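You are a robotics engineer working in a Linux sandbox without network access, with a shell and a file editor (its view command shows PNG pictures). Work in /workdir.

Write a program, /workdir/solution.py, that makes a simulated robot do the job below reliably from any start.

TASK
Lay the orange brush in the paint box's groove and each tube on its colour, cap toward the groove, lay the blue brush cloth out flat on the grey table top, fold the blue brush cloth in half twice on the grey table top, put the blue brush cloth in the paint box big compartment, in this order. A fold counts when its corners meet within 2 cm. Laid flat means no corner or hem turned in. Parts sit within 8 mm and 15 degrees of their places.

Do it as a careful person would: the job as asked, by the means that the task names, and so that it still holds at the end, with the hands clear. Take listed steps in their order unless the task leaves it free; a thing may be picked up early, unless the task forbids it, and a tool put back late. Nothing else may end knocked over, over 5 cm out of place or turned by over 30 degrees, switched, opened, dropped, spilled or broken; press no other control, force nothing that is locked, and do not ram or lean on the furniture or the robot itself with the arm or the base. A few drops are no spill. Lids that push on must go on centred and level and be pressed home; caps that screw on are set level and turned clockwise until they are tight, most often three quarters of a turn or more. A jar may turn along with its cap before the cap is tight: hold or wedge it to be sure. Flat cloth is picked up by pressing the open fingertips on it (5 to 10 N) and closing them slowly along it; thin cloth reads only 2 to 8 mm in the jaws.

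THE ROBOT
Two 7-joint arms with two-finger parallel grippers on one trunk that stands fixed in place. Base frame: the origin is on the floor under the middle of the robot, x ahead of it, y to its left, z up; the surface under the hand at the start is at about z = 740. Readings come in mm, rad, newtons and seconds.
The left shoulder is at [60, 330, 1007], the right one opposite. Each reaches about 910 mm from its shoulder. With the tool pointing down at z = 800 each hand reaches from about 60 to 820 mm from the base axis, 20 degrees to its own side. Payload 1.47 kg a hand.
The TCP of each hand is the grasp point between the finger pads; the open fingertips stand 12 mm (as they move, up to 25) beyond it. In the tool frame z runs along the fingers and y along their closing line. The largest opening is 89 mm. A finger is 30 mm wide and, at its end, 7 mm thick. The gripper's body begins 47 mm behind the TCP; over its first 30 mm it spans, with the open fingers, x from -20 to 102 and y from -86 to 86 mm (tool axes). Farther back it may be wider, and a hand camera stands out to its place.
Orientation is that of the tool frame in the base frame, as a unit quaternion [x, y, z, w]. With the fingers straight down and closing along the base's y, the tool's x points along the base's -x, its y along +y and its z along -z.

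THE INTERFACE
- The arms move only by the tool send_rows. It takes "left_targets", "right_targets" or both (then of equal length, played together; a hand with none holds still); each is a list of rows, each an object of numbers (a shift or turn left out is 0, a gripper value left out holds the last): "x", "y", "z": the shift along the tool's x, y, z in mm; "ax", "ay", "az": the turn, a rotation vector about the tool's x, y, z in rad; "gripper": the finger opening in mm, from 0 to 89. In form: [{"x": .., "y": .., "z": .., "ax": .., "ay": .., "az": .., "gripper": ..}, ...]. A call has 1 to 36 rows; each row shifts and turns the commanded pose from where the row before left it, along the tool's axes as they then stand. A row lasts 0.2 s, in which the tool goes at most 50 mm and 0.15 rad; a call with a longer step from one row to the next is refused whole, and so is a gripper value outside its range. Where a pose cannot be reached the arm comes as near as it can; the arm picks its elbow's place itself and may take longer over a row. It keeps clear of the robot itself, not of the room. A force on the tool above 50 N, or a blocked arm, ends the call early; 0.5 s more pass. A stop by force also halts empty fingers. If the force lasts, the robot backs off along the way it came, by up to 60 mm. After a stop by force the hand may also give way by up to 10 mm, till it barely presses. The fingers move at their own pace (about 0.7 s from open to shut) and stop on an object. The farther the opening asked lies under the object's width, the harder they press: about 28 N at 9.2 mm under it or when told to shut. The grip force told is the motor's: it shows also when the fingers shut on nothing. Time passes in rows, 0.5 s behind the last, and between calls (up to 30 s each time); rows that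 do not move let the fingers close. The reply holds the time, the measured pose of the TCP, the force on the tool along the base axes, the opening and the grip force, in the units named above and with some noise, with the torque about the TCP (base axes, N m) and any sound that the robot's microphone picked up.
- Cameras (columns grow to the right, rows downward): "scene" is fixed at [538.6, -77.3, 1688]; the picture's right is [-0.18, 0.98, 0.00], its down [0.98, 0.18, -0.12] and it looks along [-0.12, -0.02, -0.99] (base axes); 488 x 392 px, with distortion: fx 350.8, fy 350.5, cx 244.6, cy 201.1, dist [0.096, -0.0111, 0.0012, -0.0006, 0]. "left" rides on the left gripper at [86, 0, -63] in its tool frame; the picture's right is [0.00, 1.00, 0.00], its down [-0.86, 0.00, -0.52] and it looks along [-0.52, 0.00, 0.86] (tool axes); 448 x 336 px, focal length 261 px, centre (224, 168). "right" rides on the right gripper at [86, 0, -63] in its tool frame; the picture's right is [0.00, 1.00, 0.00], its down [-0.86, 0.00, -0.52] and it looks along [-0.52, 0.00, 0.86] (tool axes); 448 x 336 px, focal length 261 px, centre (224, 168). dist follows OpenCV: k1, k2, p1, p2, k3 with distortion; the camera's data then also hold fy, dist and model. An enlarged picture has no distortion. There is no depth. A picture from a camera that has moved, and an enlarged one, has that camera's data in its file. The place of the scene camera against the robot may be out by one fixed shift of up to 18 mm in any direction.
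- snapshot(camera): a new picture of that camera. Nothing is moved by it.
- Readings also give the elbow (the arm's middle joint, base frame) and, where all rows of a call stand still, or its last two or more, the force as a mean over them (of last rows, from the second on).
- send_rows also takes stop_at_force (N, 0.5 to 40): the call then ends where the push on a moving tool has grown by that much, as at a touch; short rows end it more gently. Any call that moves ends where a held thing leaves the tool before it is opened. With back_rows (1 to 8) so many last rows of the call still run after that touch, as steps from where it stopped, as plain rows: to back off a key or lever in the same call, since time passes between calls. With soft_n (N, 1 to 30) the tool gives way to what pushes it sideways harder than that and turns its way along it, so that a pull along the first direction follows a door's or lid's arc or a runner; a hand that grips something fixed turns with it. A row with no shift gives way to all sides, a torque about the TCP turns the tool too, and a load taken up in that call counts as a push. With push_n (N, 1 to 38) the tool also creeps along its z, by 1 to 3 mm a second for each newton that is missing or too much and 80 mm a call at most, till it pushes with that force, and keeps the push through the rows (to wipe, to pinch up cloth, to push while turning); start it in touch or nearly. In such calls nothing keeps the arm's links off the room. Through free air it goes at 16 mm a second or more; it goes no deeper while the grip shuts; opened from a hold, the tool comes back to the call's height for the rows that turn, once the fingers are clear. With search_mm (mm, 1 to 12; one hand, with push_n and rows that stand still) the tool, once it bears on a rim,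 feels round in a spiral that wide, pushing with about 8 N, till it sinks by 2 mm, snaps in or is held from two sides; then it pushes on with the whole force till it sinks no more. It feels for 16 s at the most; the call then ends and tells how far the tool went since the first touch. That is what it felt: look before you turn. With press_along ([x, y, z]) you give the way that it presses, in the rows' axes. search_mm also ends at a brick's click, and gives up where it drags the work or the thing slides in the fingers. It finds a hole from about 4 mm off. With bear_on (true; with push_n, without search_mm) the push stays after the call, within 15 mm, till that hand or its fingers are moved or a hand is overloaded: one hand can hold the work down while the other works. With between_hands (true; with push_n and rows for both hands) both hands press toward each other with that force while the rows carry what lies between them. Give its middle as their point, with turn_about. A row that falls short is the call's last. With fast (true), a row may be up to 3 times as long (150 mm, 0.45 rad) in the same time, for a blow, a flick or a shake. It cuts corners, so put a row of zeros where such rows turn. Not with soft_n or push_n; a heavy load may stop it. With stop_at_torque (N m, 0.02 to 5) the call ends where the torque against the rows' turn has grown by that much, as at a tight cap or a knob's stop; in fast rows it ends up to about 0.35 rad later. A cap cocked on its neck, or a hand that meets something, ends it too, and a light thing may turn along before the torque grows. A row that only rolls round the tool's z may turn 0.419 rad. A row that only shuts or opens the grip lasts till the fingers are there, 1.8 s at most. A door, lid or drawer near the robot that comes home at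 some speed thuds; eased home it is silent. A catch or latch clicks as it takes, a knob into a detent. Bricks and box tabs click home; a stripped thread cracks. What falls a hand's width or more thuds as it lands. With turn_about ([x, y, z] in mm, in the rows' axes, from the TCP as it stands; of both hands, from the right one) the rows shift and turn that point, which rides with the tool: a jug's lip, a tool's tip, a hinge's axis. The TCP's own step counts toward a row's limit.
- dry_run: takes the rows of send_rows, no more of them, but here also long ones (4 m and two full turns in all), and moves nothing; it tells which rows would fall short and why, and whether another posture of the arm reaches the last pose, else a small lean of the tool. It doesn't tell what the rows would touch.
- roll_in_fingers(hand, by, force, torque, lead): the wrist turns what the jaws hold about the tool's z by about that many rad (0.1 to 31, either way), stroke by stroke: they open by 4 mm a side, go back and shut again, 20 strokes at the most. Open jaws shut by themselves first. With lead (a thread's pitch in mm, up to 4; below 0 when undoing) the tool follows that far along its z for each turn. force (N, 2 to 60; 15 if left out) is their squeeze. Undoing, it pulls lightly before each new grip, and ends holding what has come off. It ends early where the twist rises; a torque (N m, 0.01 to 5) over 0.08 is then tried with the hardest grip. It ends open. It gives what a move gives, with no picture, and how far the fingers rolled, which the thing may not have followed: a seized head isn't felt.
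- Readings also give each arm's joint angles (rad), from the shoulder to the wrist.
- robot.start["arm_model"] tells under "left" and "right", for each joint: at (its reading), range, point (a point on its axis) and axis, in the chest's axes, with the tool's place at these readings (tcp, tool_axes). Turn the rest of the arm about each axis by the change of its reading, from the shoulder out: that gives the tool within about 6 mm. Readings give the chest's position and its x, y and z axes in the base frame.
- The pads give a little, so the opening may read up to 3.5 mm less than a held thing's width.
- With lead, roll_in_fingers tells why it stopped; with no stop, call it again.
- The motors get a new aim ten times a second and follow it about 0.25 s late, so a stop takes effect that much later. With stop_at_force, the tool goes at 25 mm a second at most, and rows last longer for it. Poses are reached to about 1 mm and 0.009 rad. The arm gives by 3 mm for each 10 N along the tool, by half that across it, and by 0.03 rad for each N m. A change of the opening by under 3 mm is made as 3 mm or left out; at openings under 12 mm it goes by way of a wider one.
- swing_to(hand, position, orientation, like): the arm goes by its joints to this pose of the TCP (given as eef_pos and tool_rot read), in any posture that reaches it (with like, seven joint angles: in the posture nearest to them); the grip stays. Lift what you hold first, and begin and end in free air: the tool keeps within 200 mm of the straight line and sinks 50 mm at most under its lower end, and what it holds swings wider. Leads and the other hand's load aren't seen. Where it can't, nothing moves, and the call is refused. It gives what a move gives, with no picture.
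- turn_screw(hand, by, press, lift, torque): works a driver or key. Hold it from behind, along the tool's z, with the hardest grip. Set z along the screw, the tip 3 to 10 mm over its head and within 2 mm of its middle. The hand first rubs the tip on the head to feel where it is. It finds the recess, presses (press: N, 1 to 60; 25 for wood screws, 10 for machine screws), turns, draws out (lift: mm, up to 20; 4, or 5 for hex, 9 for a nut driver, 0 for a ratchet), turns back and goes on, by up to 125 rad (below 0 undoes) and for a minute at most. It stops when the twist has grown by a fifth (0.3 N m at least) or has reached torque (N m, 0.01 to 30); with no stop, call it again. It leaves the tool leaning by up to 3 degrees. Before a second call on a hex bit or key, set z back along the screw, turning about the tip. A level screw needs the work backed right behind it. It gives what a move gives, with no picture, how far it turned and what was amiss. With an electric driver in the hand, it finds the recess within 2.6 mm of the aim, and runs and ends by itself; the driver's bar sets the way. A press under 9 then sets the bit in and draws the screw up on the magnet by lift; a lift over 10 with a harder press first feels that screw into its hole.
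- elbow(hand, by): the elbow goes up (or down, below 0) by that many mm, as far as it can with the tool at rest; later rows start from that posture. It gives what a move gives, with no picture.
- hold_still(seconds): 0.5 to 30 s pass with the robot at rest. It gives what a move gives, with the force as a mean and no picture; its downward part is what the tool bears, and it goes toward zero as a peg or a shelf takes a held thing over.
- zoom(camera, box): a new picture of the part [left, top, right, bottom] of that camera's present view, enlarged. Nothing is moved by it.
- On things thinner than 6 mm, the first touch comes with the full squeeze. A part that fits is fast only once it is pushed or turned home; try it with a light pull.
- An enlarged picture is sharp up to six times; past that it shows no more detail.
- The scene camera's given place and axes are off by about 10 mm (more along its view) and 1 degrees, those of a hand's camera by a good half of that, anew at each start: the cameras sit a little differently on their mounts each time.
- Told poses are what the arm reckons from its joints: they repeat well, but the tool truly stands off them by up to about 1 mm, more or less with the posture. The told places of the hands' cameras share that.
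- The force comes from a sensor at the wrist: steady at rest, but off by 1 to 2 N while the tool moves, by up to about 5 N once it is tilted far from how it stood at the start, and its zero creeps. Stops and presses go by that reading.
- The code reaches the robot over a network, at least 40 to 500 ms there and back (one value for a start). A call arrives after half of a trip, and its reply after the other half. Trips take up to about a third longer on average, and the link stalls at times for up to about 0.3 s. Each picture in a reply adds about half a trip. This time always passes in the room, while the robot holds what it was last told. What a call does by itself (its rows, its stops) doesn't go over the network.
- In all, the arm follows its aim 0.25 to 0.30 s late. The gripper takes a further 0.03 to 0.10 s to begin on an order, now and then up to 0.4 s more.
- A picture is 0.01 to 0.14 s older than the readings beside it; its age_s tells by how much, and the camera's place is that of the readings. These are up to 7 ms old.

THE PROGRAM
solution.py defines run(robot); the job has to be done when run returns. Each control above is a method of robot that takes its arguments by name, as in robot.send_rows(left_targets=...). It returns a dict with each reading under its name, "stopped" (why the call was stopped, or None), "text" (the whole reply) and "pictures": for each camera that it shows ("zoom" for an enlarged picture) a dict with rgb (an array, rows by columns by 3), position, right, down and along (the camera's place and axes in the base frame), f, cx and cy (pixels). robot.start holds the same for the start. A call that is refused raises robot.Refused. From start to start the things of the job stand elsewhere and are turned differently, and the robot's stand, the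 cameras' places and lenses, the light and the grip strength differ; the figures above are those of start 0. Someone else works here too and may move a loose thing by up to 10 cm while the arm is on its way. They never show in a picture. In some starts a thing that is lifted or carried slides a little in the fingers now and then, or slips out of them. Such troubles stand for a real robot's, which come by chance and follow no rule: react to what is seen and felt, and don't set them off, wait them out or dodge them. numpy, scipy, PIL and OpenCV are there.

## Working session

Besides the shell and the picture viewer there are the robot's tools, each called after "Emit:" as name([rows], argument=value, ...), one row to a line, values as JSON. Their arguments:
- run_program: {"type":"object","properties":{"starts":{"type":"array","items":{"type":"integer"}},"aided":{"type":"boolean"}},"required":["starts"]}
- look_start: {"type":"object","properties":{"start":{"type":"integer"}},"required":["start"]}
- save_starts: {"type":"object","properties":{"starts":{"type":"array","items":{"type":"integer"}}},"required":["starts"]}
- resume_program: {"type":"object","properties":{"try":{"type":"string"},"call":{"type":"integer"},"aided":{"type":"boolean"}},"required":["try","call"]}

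Start 0 reads:
time_s: 0.0
left_eef_pos: [422.2, 190.0, 1023.1]
left_tool_rot: [-0.001, 1.0, 0.0, -0.001]
left_wrist_force: [0.0, 0.0, 0.0]
left_ft_torque: [0.0, 0.0, 0.0]
left_opening: 88.8
left_finger_force: 0.2
left_joint angles: [0.674, -0.314, -0.267, 2.187, -0.086, 1.262, -2.695]
left_elbow: [35.0, 367.0, 1300.9]
right_eef_pos: [427.9, -176.0, 1059.5]
right_tool_rot: [0.0, 1.0, 0.0, 0.0]
right_wrist_force: [0.0, 0.0, 0.0]
right_ft_torque: [0.0, 0.0, 0.0]
right_opening: 88.8
right_finger_force: 0.1
right_joint angles: [1.461, -0.464, -0.857, 2.044, -0.349, 1.424, -2.429]
right_elbow: [89.1, -434.2, 1284.0]
chest position: [0.2, 0.0, 1007.1]
chest axes: [[1.0, 0.0004, 0.0], [-0.0004, 1.0, 0.0], [0.0, 0.0, 1.0]]
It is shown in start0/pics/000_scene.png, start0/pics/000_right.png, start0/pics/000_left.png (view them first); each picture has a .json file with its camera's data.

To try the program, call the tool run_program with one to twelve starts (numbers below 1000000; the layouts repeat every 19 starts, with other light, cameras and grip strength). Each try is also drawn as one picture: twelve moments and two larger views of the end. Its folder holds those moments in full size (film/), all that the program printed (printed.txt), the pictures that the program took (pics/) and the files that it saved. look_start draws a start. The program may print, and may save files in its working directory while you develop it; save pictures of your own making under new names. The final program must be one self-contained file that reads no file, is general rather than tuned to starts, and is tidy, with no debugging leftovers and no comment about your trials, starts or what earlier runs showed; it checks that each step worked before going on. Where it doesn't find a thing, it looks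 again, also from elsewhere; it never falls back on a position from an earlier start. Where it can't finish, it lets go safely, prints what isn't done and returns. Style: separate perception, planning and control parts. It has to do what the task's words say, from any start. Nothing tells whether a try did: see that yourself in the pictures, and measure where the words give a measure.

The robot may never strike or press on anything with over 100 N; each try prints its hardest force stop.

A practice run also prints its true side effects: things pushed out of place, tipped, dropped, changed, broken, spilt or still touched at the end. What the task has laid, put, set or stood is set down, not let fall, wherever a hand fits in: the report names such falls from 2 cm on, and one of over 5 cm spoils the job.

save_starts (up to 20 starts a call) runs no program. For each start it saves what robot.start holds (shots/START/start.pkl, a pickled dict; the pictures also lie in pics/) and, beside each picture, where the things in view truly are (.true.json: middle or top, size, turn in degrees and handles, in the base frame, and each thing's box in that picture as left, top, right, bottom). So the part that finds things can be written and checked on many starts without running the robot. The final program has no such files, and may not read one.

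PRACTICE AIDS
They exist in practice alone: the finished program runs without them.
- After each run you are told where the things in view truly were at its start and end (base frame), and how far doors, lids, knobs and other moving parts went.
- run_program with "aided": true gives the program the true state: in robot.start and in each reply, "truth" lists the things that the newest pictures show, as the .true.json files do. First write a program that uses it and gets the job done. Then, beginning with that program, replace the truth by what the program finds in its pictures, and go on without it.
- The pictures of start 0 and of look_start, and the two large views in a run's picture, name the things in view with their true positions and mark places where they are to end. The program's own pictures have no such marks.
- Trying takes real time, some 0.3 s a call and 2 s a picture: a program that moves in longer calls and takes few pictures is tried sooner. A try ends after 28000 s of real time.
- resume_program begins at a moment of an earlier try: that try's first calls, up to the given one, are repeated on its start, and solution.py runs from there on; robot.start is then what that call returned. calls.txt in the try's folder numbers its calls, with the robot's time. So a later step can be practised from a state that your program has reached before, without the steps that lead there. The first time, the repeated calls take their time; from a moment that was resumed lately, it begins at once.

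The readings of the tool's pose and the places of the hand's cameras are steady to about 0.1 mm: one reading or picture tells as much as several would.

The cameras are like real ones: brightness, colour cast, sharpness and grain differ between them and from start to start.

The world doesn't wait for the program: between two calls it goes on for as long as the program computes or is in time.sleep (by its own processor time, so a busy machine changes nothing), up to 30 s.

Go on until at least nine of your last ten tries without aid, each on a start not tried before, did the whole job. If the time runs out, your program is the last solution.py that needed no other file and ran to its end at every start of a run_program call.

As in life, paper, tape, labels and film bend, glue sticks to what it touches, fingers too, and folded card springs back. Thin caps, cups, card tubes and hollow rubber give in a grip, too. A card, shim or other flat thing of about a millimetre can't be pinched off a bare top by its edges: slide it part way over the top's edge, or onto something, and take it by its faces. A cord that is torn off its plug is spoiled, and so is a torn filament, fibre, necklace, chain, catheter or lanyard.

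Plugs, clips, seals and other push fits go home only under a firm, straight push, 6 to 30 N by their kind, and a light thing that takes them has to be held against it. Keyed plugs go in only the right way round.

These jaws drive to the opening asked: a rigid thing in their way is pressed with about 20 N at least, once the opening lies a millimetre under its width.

```bash
cd /workdir; ls -laR . | head -50; cat start0/pics/*.json; python3 -c "import numpy, scipy, cv2, PIL; print(numpy.__version__, scipy.__version__, cv2.__version__, PIL.__version__)"; nproc; free -g; python3 --version
```

```text
.:
total 16
drwxr-xr-x  4 agent agent 4096 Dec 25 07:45 .
drwxr-xr-x 22 root  root  4096 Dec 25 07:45 ..
drwxr-xr-x  2 agent agent 4096 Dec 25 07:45 pics
drwxr-xr-x  3 agent agent 4096 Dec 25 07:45 start0

./pics:
total 8
drwxr-xr-x 2 agent agent 4096 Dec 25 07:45 .
drwxr-xr-x 4 agent agent 4096 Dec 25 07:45 ..

./start0:
total 12
drwxr-xr-x 3 agent agent 4096 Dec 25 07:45 .
drwxr-xr-x 4 agent agent 4096 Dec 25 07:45 ..
drwxr-xr-x 2 agent agent 4096 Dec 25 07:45 pics

./start0/pics:
total 692
drwxr-xr-x 2 agent agent   4096 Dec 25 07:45 .
drwxr-xr-x 3 agent agent   4096 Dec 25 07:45 ..
-rw-r--r-- 1 agent agent    194 Jan  1  1970 000_left.json
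-rw-r--r-- 1 agent agent 229276 Jan  1  1970 000_left.png
-rw-r--r-- 1 agent agent    196 Jan  1  1970 000_right.json
-rw-r--r-- 1 agent agent 202862 Jan  1  1970 000_right.png
-rw-r--r-- 1 agent agent    274 Jan  1  1970 000_scene.json
-rw-r--r-- 1 agent agent 249893 Jan  1  1970 000_scene.png
{"position": [335.6, 189.8, 1085.9], "right": [-0.0015, 1.0, -0.0003], "down": [0.8567, 0.0014, 0.5158], "along": [0.5158, 0.0005, -0.8567], "f": 260.8, "cx": 224.0, "cy": 168.0, "age_s": 0.015}{"position": [341.4, -176.1, 1121.9], "right": [-0.0004, 1.0, -0.0012], "down": [0.8555, 0.0009, 0.5177], "along": [0.5177, -0.0008, -0.8555], "f": 260.8, "cx": 224.0, "cy": 168.0, "age_s": 0.043}{"position": [538.6, -77.3, 1688.0], "right": [-0.1789, 0.9839, 0.0], "down": [0.9768, 0.1776, -0.1195], "along": [-0.1176, -0.0214, -0.9928], "f": 350.8, "cx": 244.6, "cy": 201.1, "fy": 350.5, "dist": [0.096, -0.0111, 0.0012, -0.0006, 0], "model": "radial", "age_s": 0.065}2.3.5 1.16.1 4.12.0 12.3.0
2
               total        used        free      shared  buff/cache   available
Mem:               3           0           3           0           0           3
Swap:              0           0           0
Python 3.13.15
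```

View /workdir/start0/pics/000_scene.png

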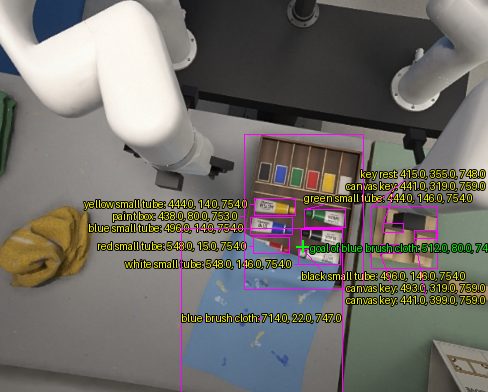

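View /workdir/start0/pics/000_left.png

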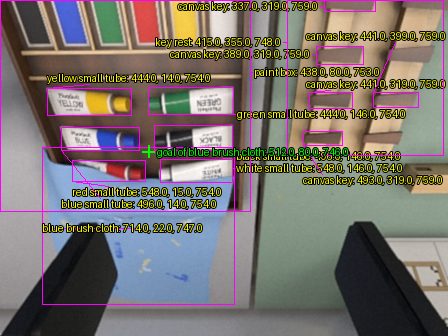

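View /workdir/start0/pics/000_right.png

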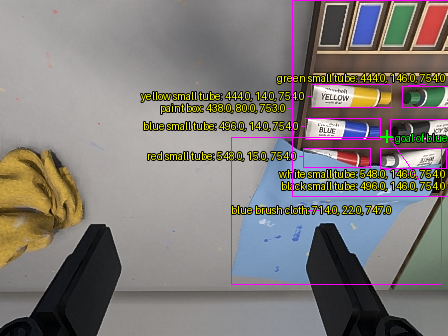

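Emit:
save_starts(starts=[0,1,2,3,4,5,6,7,8,9,10,11,12,13,14,15,16,17,18])

```text
shots/0: start.pkl, pics/000_scene.true.json, pics/000_right.true.json, pics/000_left.true.json
shots/1: start.pkl, pics/000_scene.true.json, pics/000_right.true.json, pics/000_left.true.json
shots/2: start.pkl, pics/000_scene.true.json, pics/000_right.true.json, pics/000_left.true.json
shots/3: start.pkl, pics/000_scene.true.json, pics/000_right.true.json, pics/000_left.true.json
shots/4: start.pkl, pics/000_scene.true.json, pics/000_right.true.json, pics/000_left.true.json
shots/5: start.pkl, pics/000_scene.true.json, pics/000_right.true.json, pics/000_left.true.json
shots/6: start.pkl, pics/000_scene.true.json, pics/000_right.true.json, pics/000_left.true.json
shots/7: start.pkl, pics/000_scene.true.json, pics/000_right.true.json, pics/000_left.true.json
shots/8: start.pkl, pics/000_scene.true.json, pics/000_right.true.json, pics/000_left.true.json
shots/9: start.pkl, pics/000_scene.true.json, pics/000_right.true.json, pics/000_left.true.json
shots/10: start.pkl, pics/000_scene.true.json, pics/000_right.true.json, pics/000_left.true.json
shots/11: start.pkl, pics/000_scene.true.json, pics/000_right.true.json, pics/000_left.true.json
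shots/12: start.pkl, pics/000_scene.true.json, pics/000_right.true.json, pics/000_left.true.json
shots/13: start.pkl, pics/000_scene.true.json, pics/000_right.true.json, pics/000_left.true.json
shots/14: start.pkl, pics/000_scene.true.json, pics/000_right.true.json, pics/000_left.true.json
shots/15: start.pkl, pics/000_scene.true.json, pics/000_right.true.json, pics/000_left.true.json
shots/16: start.pkl, pics/000_scene.true.json, pics/000_right.true.json, pics/000_left.true.json
shots/17: start.pkl, pics/000_scene.true.json, pics/000_right.true.json, pics/000_left.true.json
shots/18: start.pkl, pics/000_scene.true.json, pics/000_right.true.json, pics/000_left.true.json
```

Emit:
look_start(start=1)

```text
time_s: 0.0
left_eef_pos: [464.1, 345.7, 987.6]
left_tool_rot: [0.0, 1.0, 0.002, 0.001]
left_wrist_force: [0.0, 0.0, 0.0]
left_ft_torque: [0.0, 0.0, 0.0]
left_opening: 89.0
left_finger_force: 0.0
left_joint angles: [1.244, -0.576, -1.077, 2.196, -0.527, 1.285, -2.735]
left_elbow: [58.9, 476.1, 1266.1]
right_eef_pos: [447.2, -119.9, 997.4]
right_tool_rot: [-0.001, 1.0, 0.001, -0.001]
right_wrist_force: [0.0, 0.0, 0.0]
right_ft_torque: [0.0, 0.0, 0.0]
right_opening: 89.0
right_finger_force: 0.1
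right_joint angles: [0.635, -0.115, -0.133, 2.079, -0.014, 1.178, -2.634]
right_elbow: [78.1, -324.8, 1304.1]
chest position: [-0.1, 0.0, 1007.0]
chest axes: [[1.0, 0.0, 0.0], [0.0, 1.0, 0.0], [0.0, 0.0, 1.0]]
pictures: runs/002_start1/pics/000_scene.png, runs/002_start1/pics/000_right.png, runs/002_start1/pics/000_left.png
```

```bash
cd /workdir; ls shots/0 shots/0/pics; cat shots/0/pics/000_scene.true.json; echo; python3 -c "
import pickle
d=pickle.load(open('shots/0/start.pkl','rb'))
for k,v in d.items():
    if k=='pictures':
        for c,p in v.items(): print(c,{a:(b.shape if a=='rgb' else b) for a,b in p.items()})
    else: print(k,':',v)
"
mkdir -p v; python3 -c "
from PIL import Image
for g in range(0,19,6):
    W=Image.new('RGB',(488*3,392*2))
    for i in range(6):
        if g+i<19: W.paste(Image.open(f'shots/{g+i}/pics/000_scene.png'),((i%3)*488,(i//3)*392))
    W.save(f'v/m{g}.png')
"
```

```text
shots/0:
pics
start.pkl

shots/0/pics:
000_left.json
000_left.png
000_left.true.json
000_right.json
000_right.png
000_right.true.json
000_scene.json
000_scene.png
000_scene.true.json
{"time_s": 0.0, "things": [{"name": "white small tube", "centre": [548.0, 146.0, 754.0], "size": [106.0, 35.0, 25.0], "yaw": -90.0, "tilt": 7, "foot_top_z": [734.0, 773.0], "box": [298, 249, 340, 264]}, {"name": "yellow small tube", "centre": [444.0, 14.0, 754.0], "size": [106.0, 35.0, 25.0], "yaw": 90.0, "tilt": 7, "foot_top_z": [734.0, 773.0], "box": [254, 198, 295, 215]}, {"name": "red small tube", "centre": [548.0, 15.0, 754.0], "size": [106.0, 35.0, 25.0], "yaw": 90.0, "tilt": 7, "foot_top_z": [734.0, 773.0], "box": [253, 237, 289, 253]}, {"name": "green small tube", "centre": [444.0, 146.0, 754.0], "size": [106.0, 35.0, 25.0], "yaw": -90.0, "tilt": 7, "foot_top_z": [734.0, 773.0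], "box": [304, 209, 345, 227]}, {"name": "blue small tube", "centre": [496.0, 14.0, 754.0], "size": [106.0, 35.0, 25.0], "yaw": 90.0, "tilt": 7, "foot_top_z": [734.0, 773.0], "box": [250, 217, 292, 234]}, {"name": "black small tube", "centre": [496.0, 146.0, 754.0], "size": [106.0, 35.0, 25.0], "yaw": -90.0, "tilt": 7, "foot_top_z": [734.0, 773.0], "box": [301, 229, 342, 247]}, {"name": "blue brush cloth", "centre": [714.0, 22.0, 747.0], "corners": [[513.0, -79.0, 741.0], [867.0, -151.0, 741.0], [907.0, 149.0, 741.0], [559.0, 201.0, 751.0]], "top_z": 772.0, "own_corners": [[559.0, 201.0, 751.0], [513.0, -79.0, 741.0], [867.0, -151.0, 741.0], [907.0, 149.0, 741.0]], "lies_open": 1.0, "box": [181, 228, 342, 404]}, {"name": "grey table top", "top": [573.0, -370.0, 740.0], "size": [1210.0, 705.0], "yaw": 90.0}, {"name": "paint box big compartment", "top": [512.0, 80.0, 746.0], "size": [258.0, 196.0], "yaw": -90.0}, {"name": "canvas key", "centre": [441.0, 319.0, 759.0], "size": [18.0, 50.0, 5.0], "yaw": -180.0, "tilt": 0, "foot_top_z": [757.0, 762.0], "box": [383, 223, 403, 232]}, {"name": "canvas key", "centre": [389.0, 319.0, 759.0], "size": [18.0, 50.0, 5.0], "yaw": -180.0, "tilt": 0, "foot_top_z": [757.0, 762.0]}, {"name": "paint box", "centre": [438.0, 80.0, 753.0], "size": [270.0, 356.0, 26.0], "yaw": -90.0, "tilt": 0, "foot_top_z": [740.0, 766.0], "box": [244, 134, 363, 289]}, {"name": "canvas key", "centre": [493.0, 319.0, 759.0], "size": [18.0, 50.0, 5.0], "yaw": -180.0, "tilt": 0, "foot_top_z": [757.0, 762.0], "box": [380, 244, 401, 253]}, {"name": "canvas key", "centre": [337.0, 319.0, 759.0], "size": [18.0, 50.0, 5.0], "yaw": -180.0, "tilt": 0, "foot_top_z": [757.0, 762.0]}, {"name": "key rest", "centre": [415.0, 355.0, 748.0], "size": [150.0, 220.0, 17.0], "yaw":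 -90.0, "tilt": 0, "foot_top_z": [740.0, 757.0], "box": [371, 206, 437, 268]}, {"name": "canvas key", "centre": [441.0, 399.0, 759.0], "size": [18.0, 50.0, 5.0], "yaw": -180.0, "tilt": 0, "foot_top_z": [757.0, 762.0], "box": [414, 230, 436, 238]}]}
stopped : None
text : time_s: 0.0
left_eef_pos: [422.2, 190.0, 1023.1]
left_tool_rot: [-0.001, 1.0, 0.0, -0.001]
left_wrist_force: [0.0, 0.0, 0.0]
left_ft_torque: [0.0, 0.0, 0.0]
left_opening: 88.8
left_finger_force: 0.2
left_joint angles: [0.674, -0.314, -0.267, 2.187, -0.086, 1.262, -2.695]
left_elbow: [35.0, 367.0, 1300.9]
right_eef_pos: [427.9, -176.0, 1059.5]
right_tool_rot: [0.0, 1.0, 0.0, 0.0]
right_wrist_force: [0.0, 0.0, 0.0]
right_ft_torque: [0.0, 0.0, 0.0]
right_opening: 88.8
right_finger_force: 0.1
right_joint angles: [1.461, -0.464, -0.857, 2.044, -0.349, 1.424, -2.429]
right_elbow: [89.1, -434.2, 1284.0]
chest position: [0.2, 0.0, 1007.1]
chest axes: [[1.0, 0.0004, 0.0], [-0.0004, 1.0, 0.0], [0.0, 0.0, 1.0]]
time_s : 0.0
left_eef_pos : [422.2, 190.0, 1023.1]
left_tool_rot : [-0.001, 1.0, 0.0, -0.001]
left_wrist_force : [0.0, 0.0, 0.0]
left_ft_torque : [0.0, 0.0, 0.0]
left_opening : 88.8
left_finger_force : 0.2
left_joint angles : [0.674, -0.314, -0.267, 2.187, -0.086, 1.262, -2.695]
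left_elbow : [35.0, 367.0, 1300.9]
right_eef_pos : [427.9, -176.0, 1059.5]
right_tool_rot : [0.0, 1.0, 0.0, 0.0]
right_wrist_force : [0.0, 0.0, 0.0]
right_ft_torque : [0.0, 0.0, 0.0]
right_opening : 88.8
right_finger_force : 0.1
right_joint angles : [1.461, -0.464, -0.857, 2.044, -0.349, 1.424, -2.429]
right_elbow : [89.1, -434.2, 1284.0]
chest position : [0.2, 0.0, 1007.1]
chest axes : [[1.0, 0.0004, 0.0], [-0.0004, 1.0, 0.0], [0.0, 0.0, 1.0]]
scene {'position': array([ 538.6,  -77.3, 1688. ]), 'right': array([-0.1789,  0.9839,  0.    ]), 'down': array([ 0.9768,  0.1776, -0.1195]), 'along': array([-0.1176, -0.0214, -0.9928]), 'f': 350.8, 'cx': 244.6, 'cy': 201.1, 'fy': 350.5, 'dist': array([ 0.096 , -0.0111,  0.0012, -0.0006,  0.    ]), 'model': 'radial', 'age_s': 0.065, 'rgb': (392, 488, 3)}
right {'position': array([ 341.4, -176.1, 1121.9]), 'right': array([-4.0e-04,  1.0e+00, -1.2e-03]), 'down': array([0.8555, 0.0009, 0.5177]), 'along': array([ 5.177e-01, -8.000e-04, -8.555e-01]), 'f': 260.8, 'cx': 224.0, 'cy': 168.0, 'age_s': 0.043, 'rgb': (336, 448, 3)}
left {'position': array([ 335.6,  189.8, 1085.9]), 'right': array([-1.5e-03,  1.0e+00, -3.0e-04]), 'down': array([0.8567, 0.0014, 0.5158]), 'along': array([ 5.158e-01,  5.000e-04, -8.567e-01]), 'f': 260.8, 'cx': 224.0, 'cy': 168.0, 'age_s': 0.015, 'rgb': (336, 448, 3)}
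arm_model : {'left': {'at': [0.67387, -0.31451, -0.26721, 2.1869, -0.08552, 1.26135, -2.69479], 'range': [[-3.05433, 3.05433], [-2.02458, 2.05949], [-3.05433, 3.05433], [-0.05236, 3.15905], [-3.05433, 3.05433], [-1.65806, 3.10669], [-3.05433, 3.05433]], 'point': [[60.0, 330.0, 0.0], [60.0, 330.0, 0.0], [-10.8, 386.6, 278.6], [35.5, 367.3, 294.3], [353.9, 222.6, 263.0], [353.9, 222.6, 263.0], [422.3, 189.9, 165.9]], 'axis': [[0.0, 0.0, -1.0], [0.624, 0.7814, 0.0], [0.2417, -0.193, -0.951], [0.4057, 0.9104, -0.0817], [-0.8591, 0.4103, 0.306], [0.4309, 0.9024, -0.0003], [0.0015, -0.0004, 1.0]], 'slides': [False, False, False, False, False, False, False], 'tcp': [422.1, 190.0, 16.1], 'tool_axes': [[-1.0, -0.0013, 0.0015], [-0.0013, 1.0, 0.0004], [-0.0015, 0.0004, -1.0]]}, 'right': {'at': [1.46032, -0.46373, -0.85678, 2.04343, -0.34959, 1.42367, -2.42932], 'range': [[-3.05433, 3.05433], [-2.02458, 2.05949], [-3.05433, 3.05433], [-0.05236, 3.15905], [-3.05433, 3.05433], [-1.65806, 3.10669], [-3.05433, 3.05433]], 'point': [[60.0, -330.0, 0.0], [60.0, -330.0, 0.0], [45.6, -460.3, 262.1], [88.4, -434.1, 277.4], [370.2, -225.7, 299.4], [370.2, -225.7, 299.4], [427.8, -176.1, 202.4]], 'axis': [[0.0, 0.0, 1.0], [-0.9939, 0.1102, 0.0], [-0.0493, -0.4446, 0.8944], [-0.5764, 0.744, 0.338], [0.7487, 0.6466, -0.1463], [-0.6537, 0.7568, -0.0008], [0.0007, -0.0004, -1.0]], 'slides': [False, False, False, False, False, False, False], 'tcp': [427.9, -176.1, 52.6], 'tool_axes': [[-1.0, -0.0002, -0.0007], [-0.0002, 1.0, -0.0004], [0.0007, -0.0004, -1.0]]}}
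```

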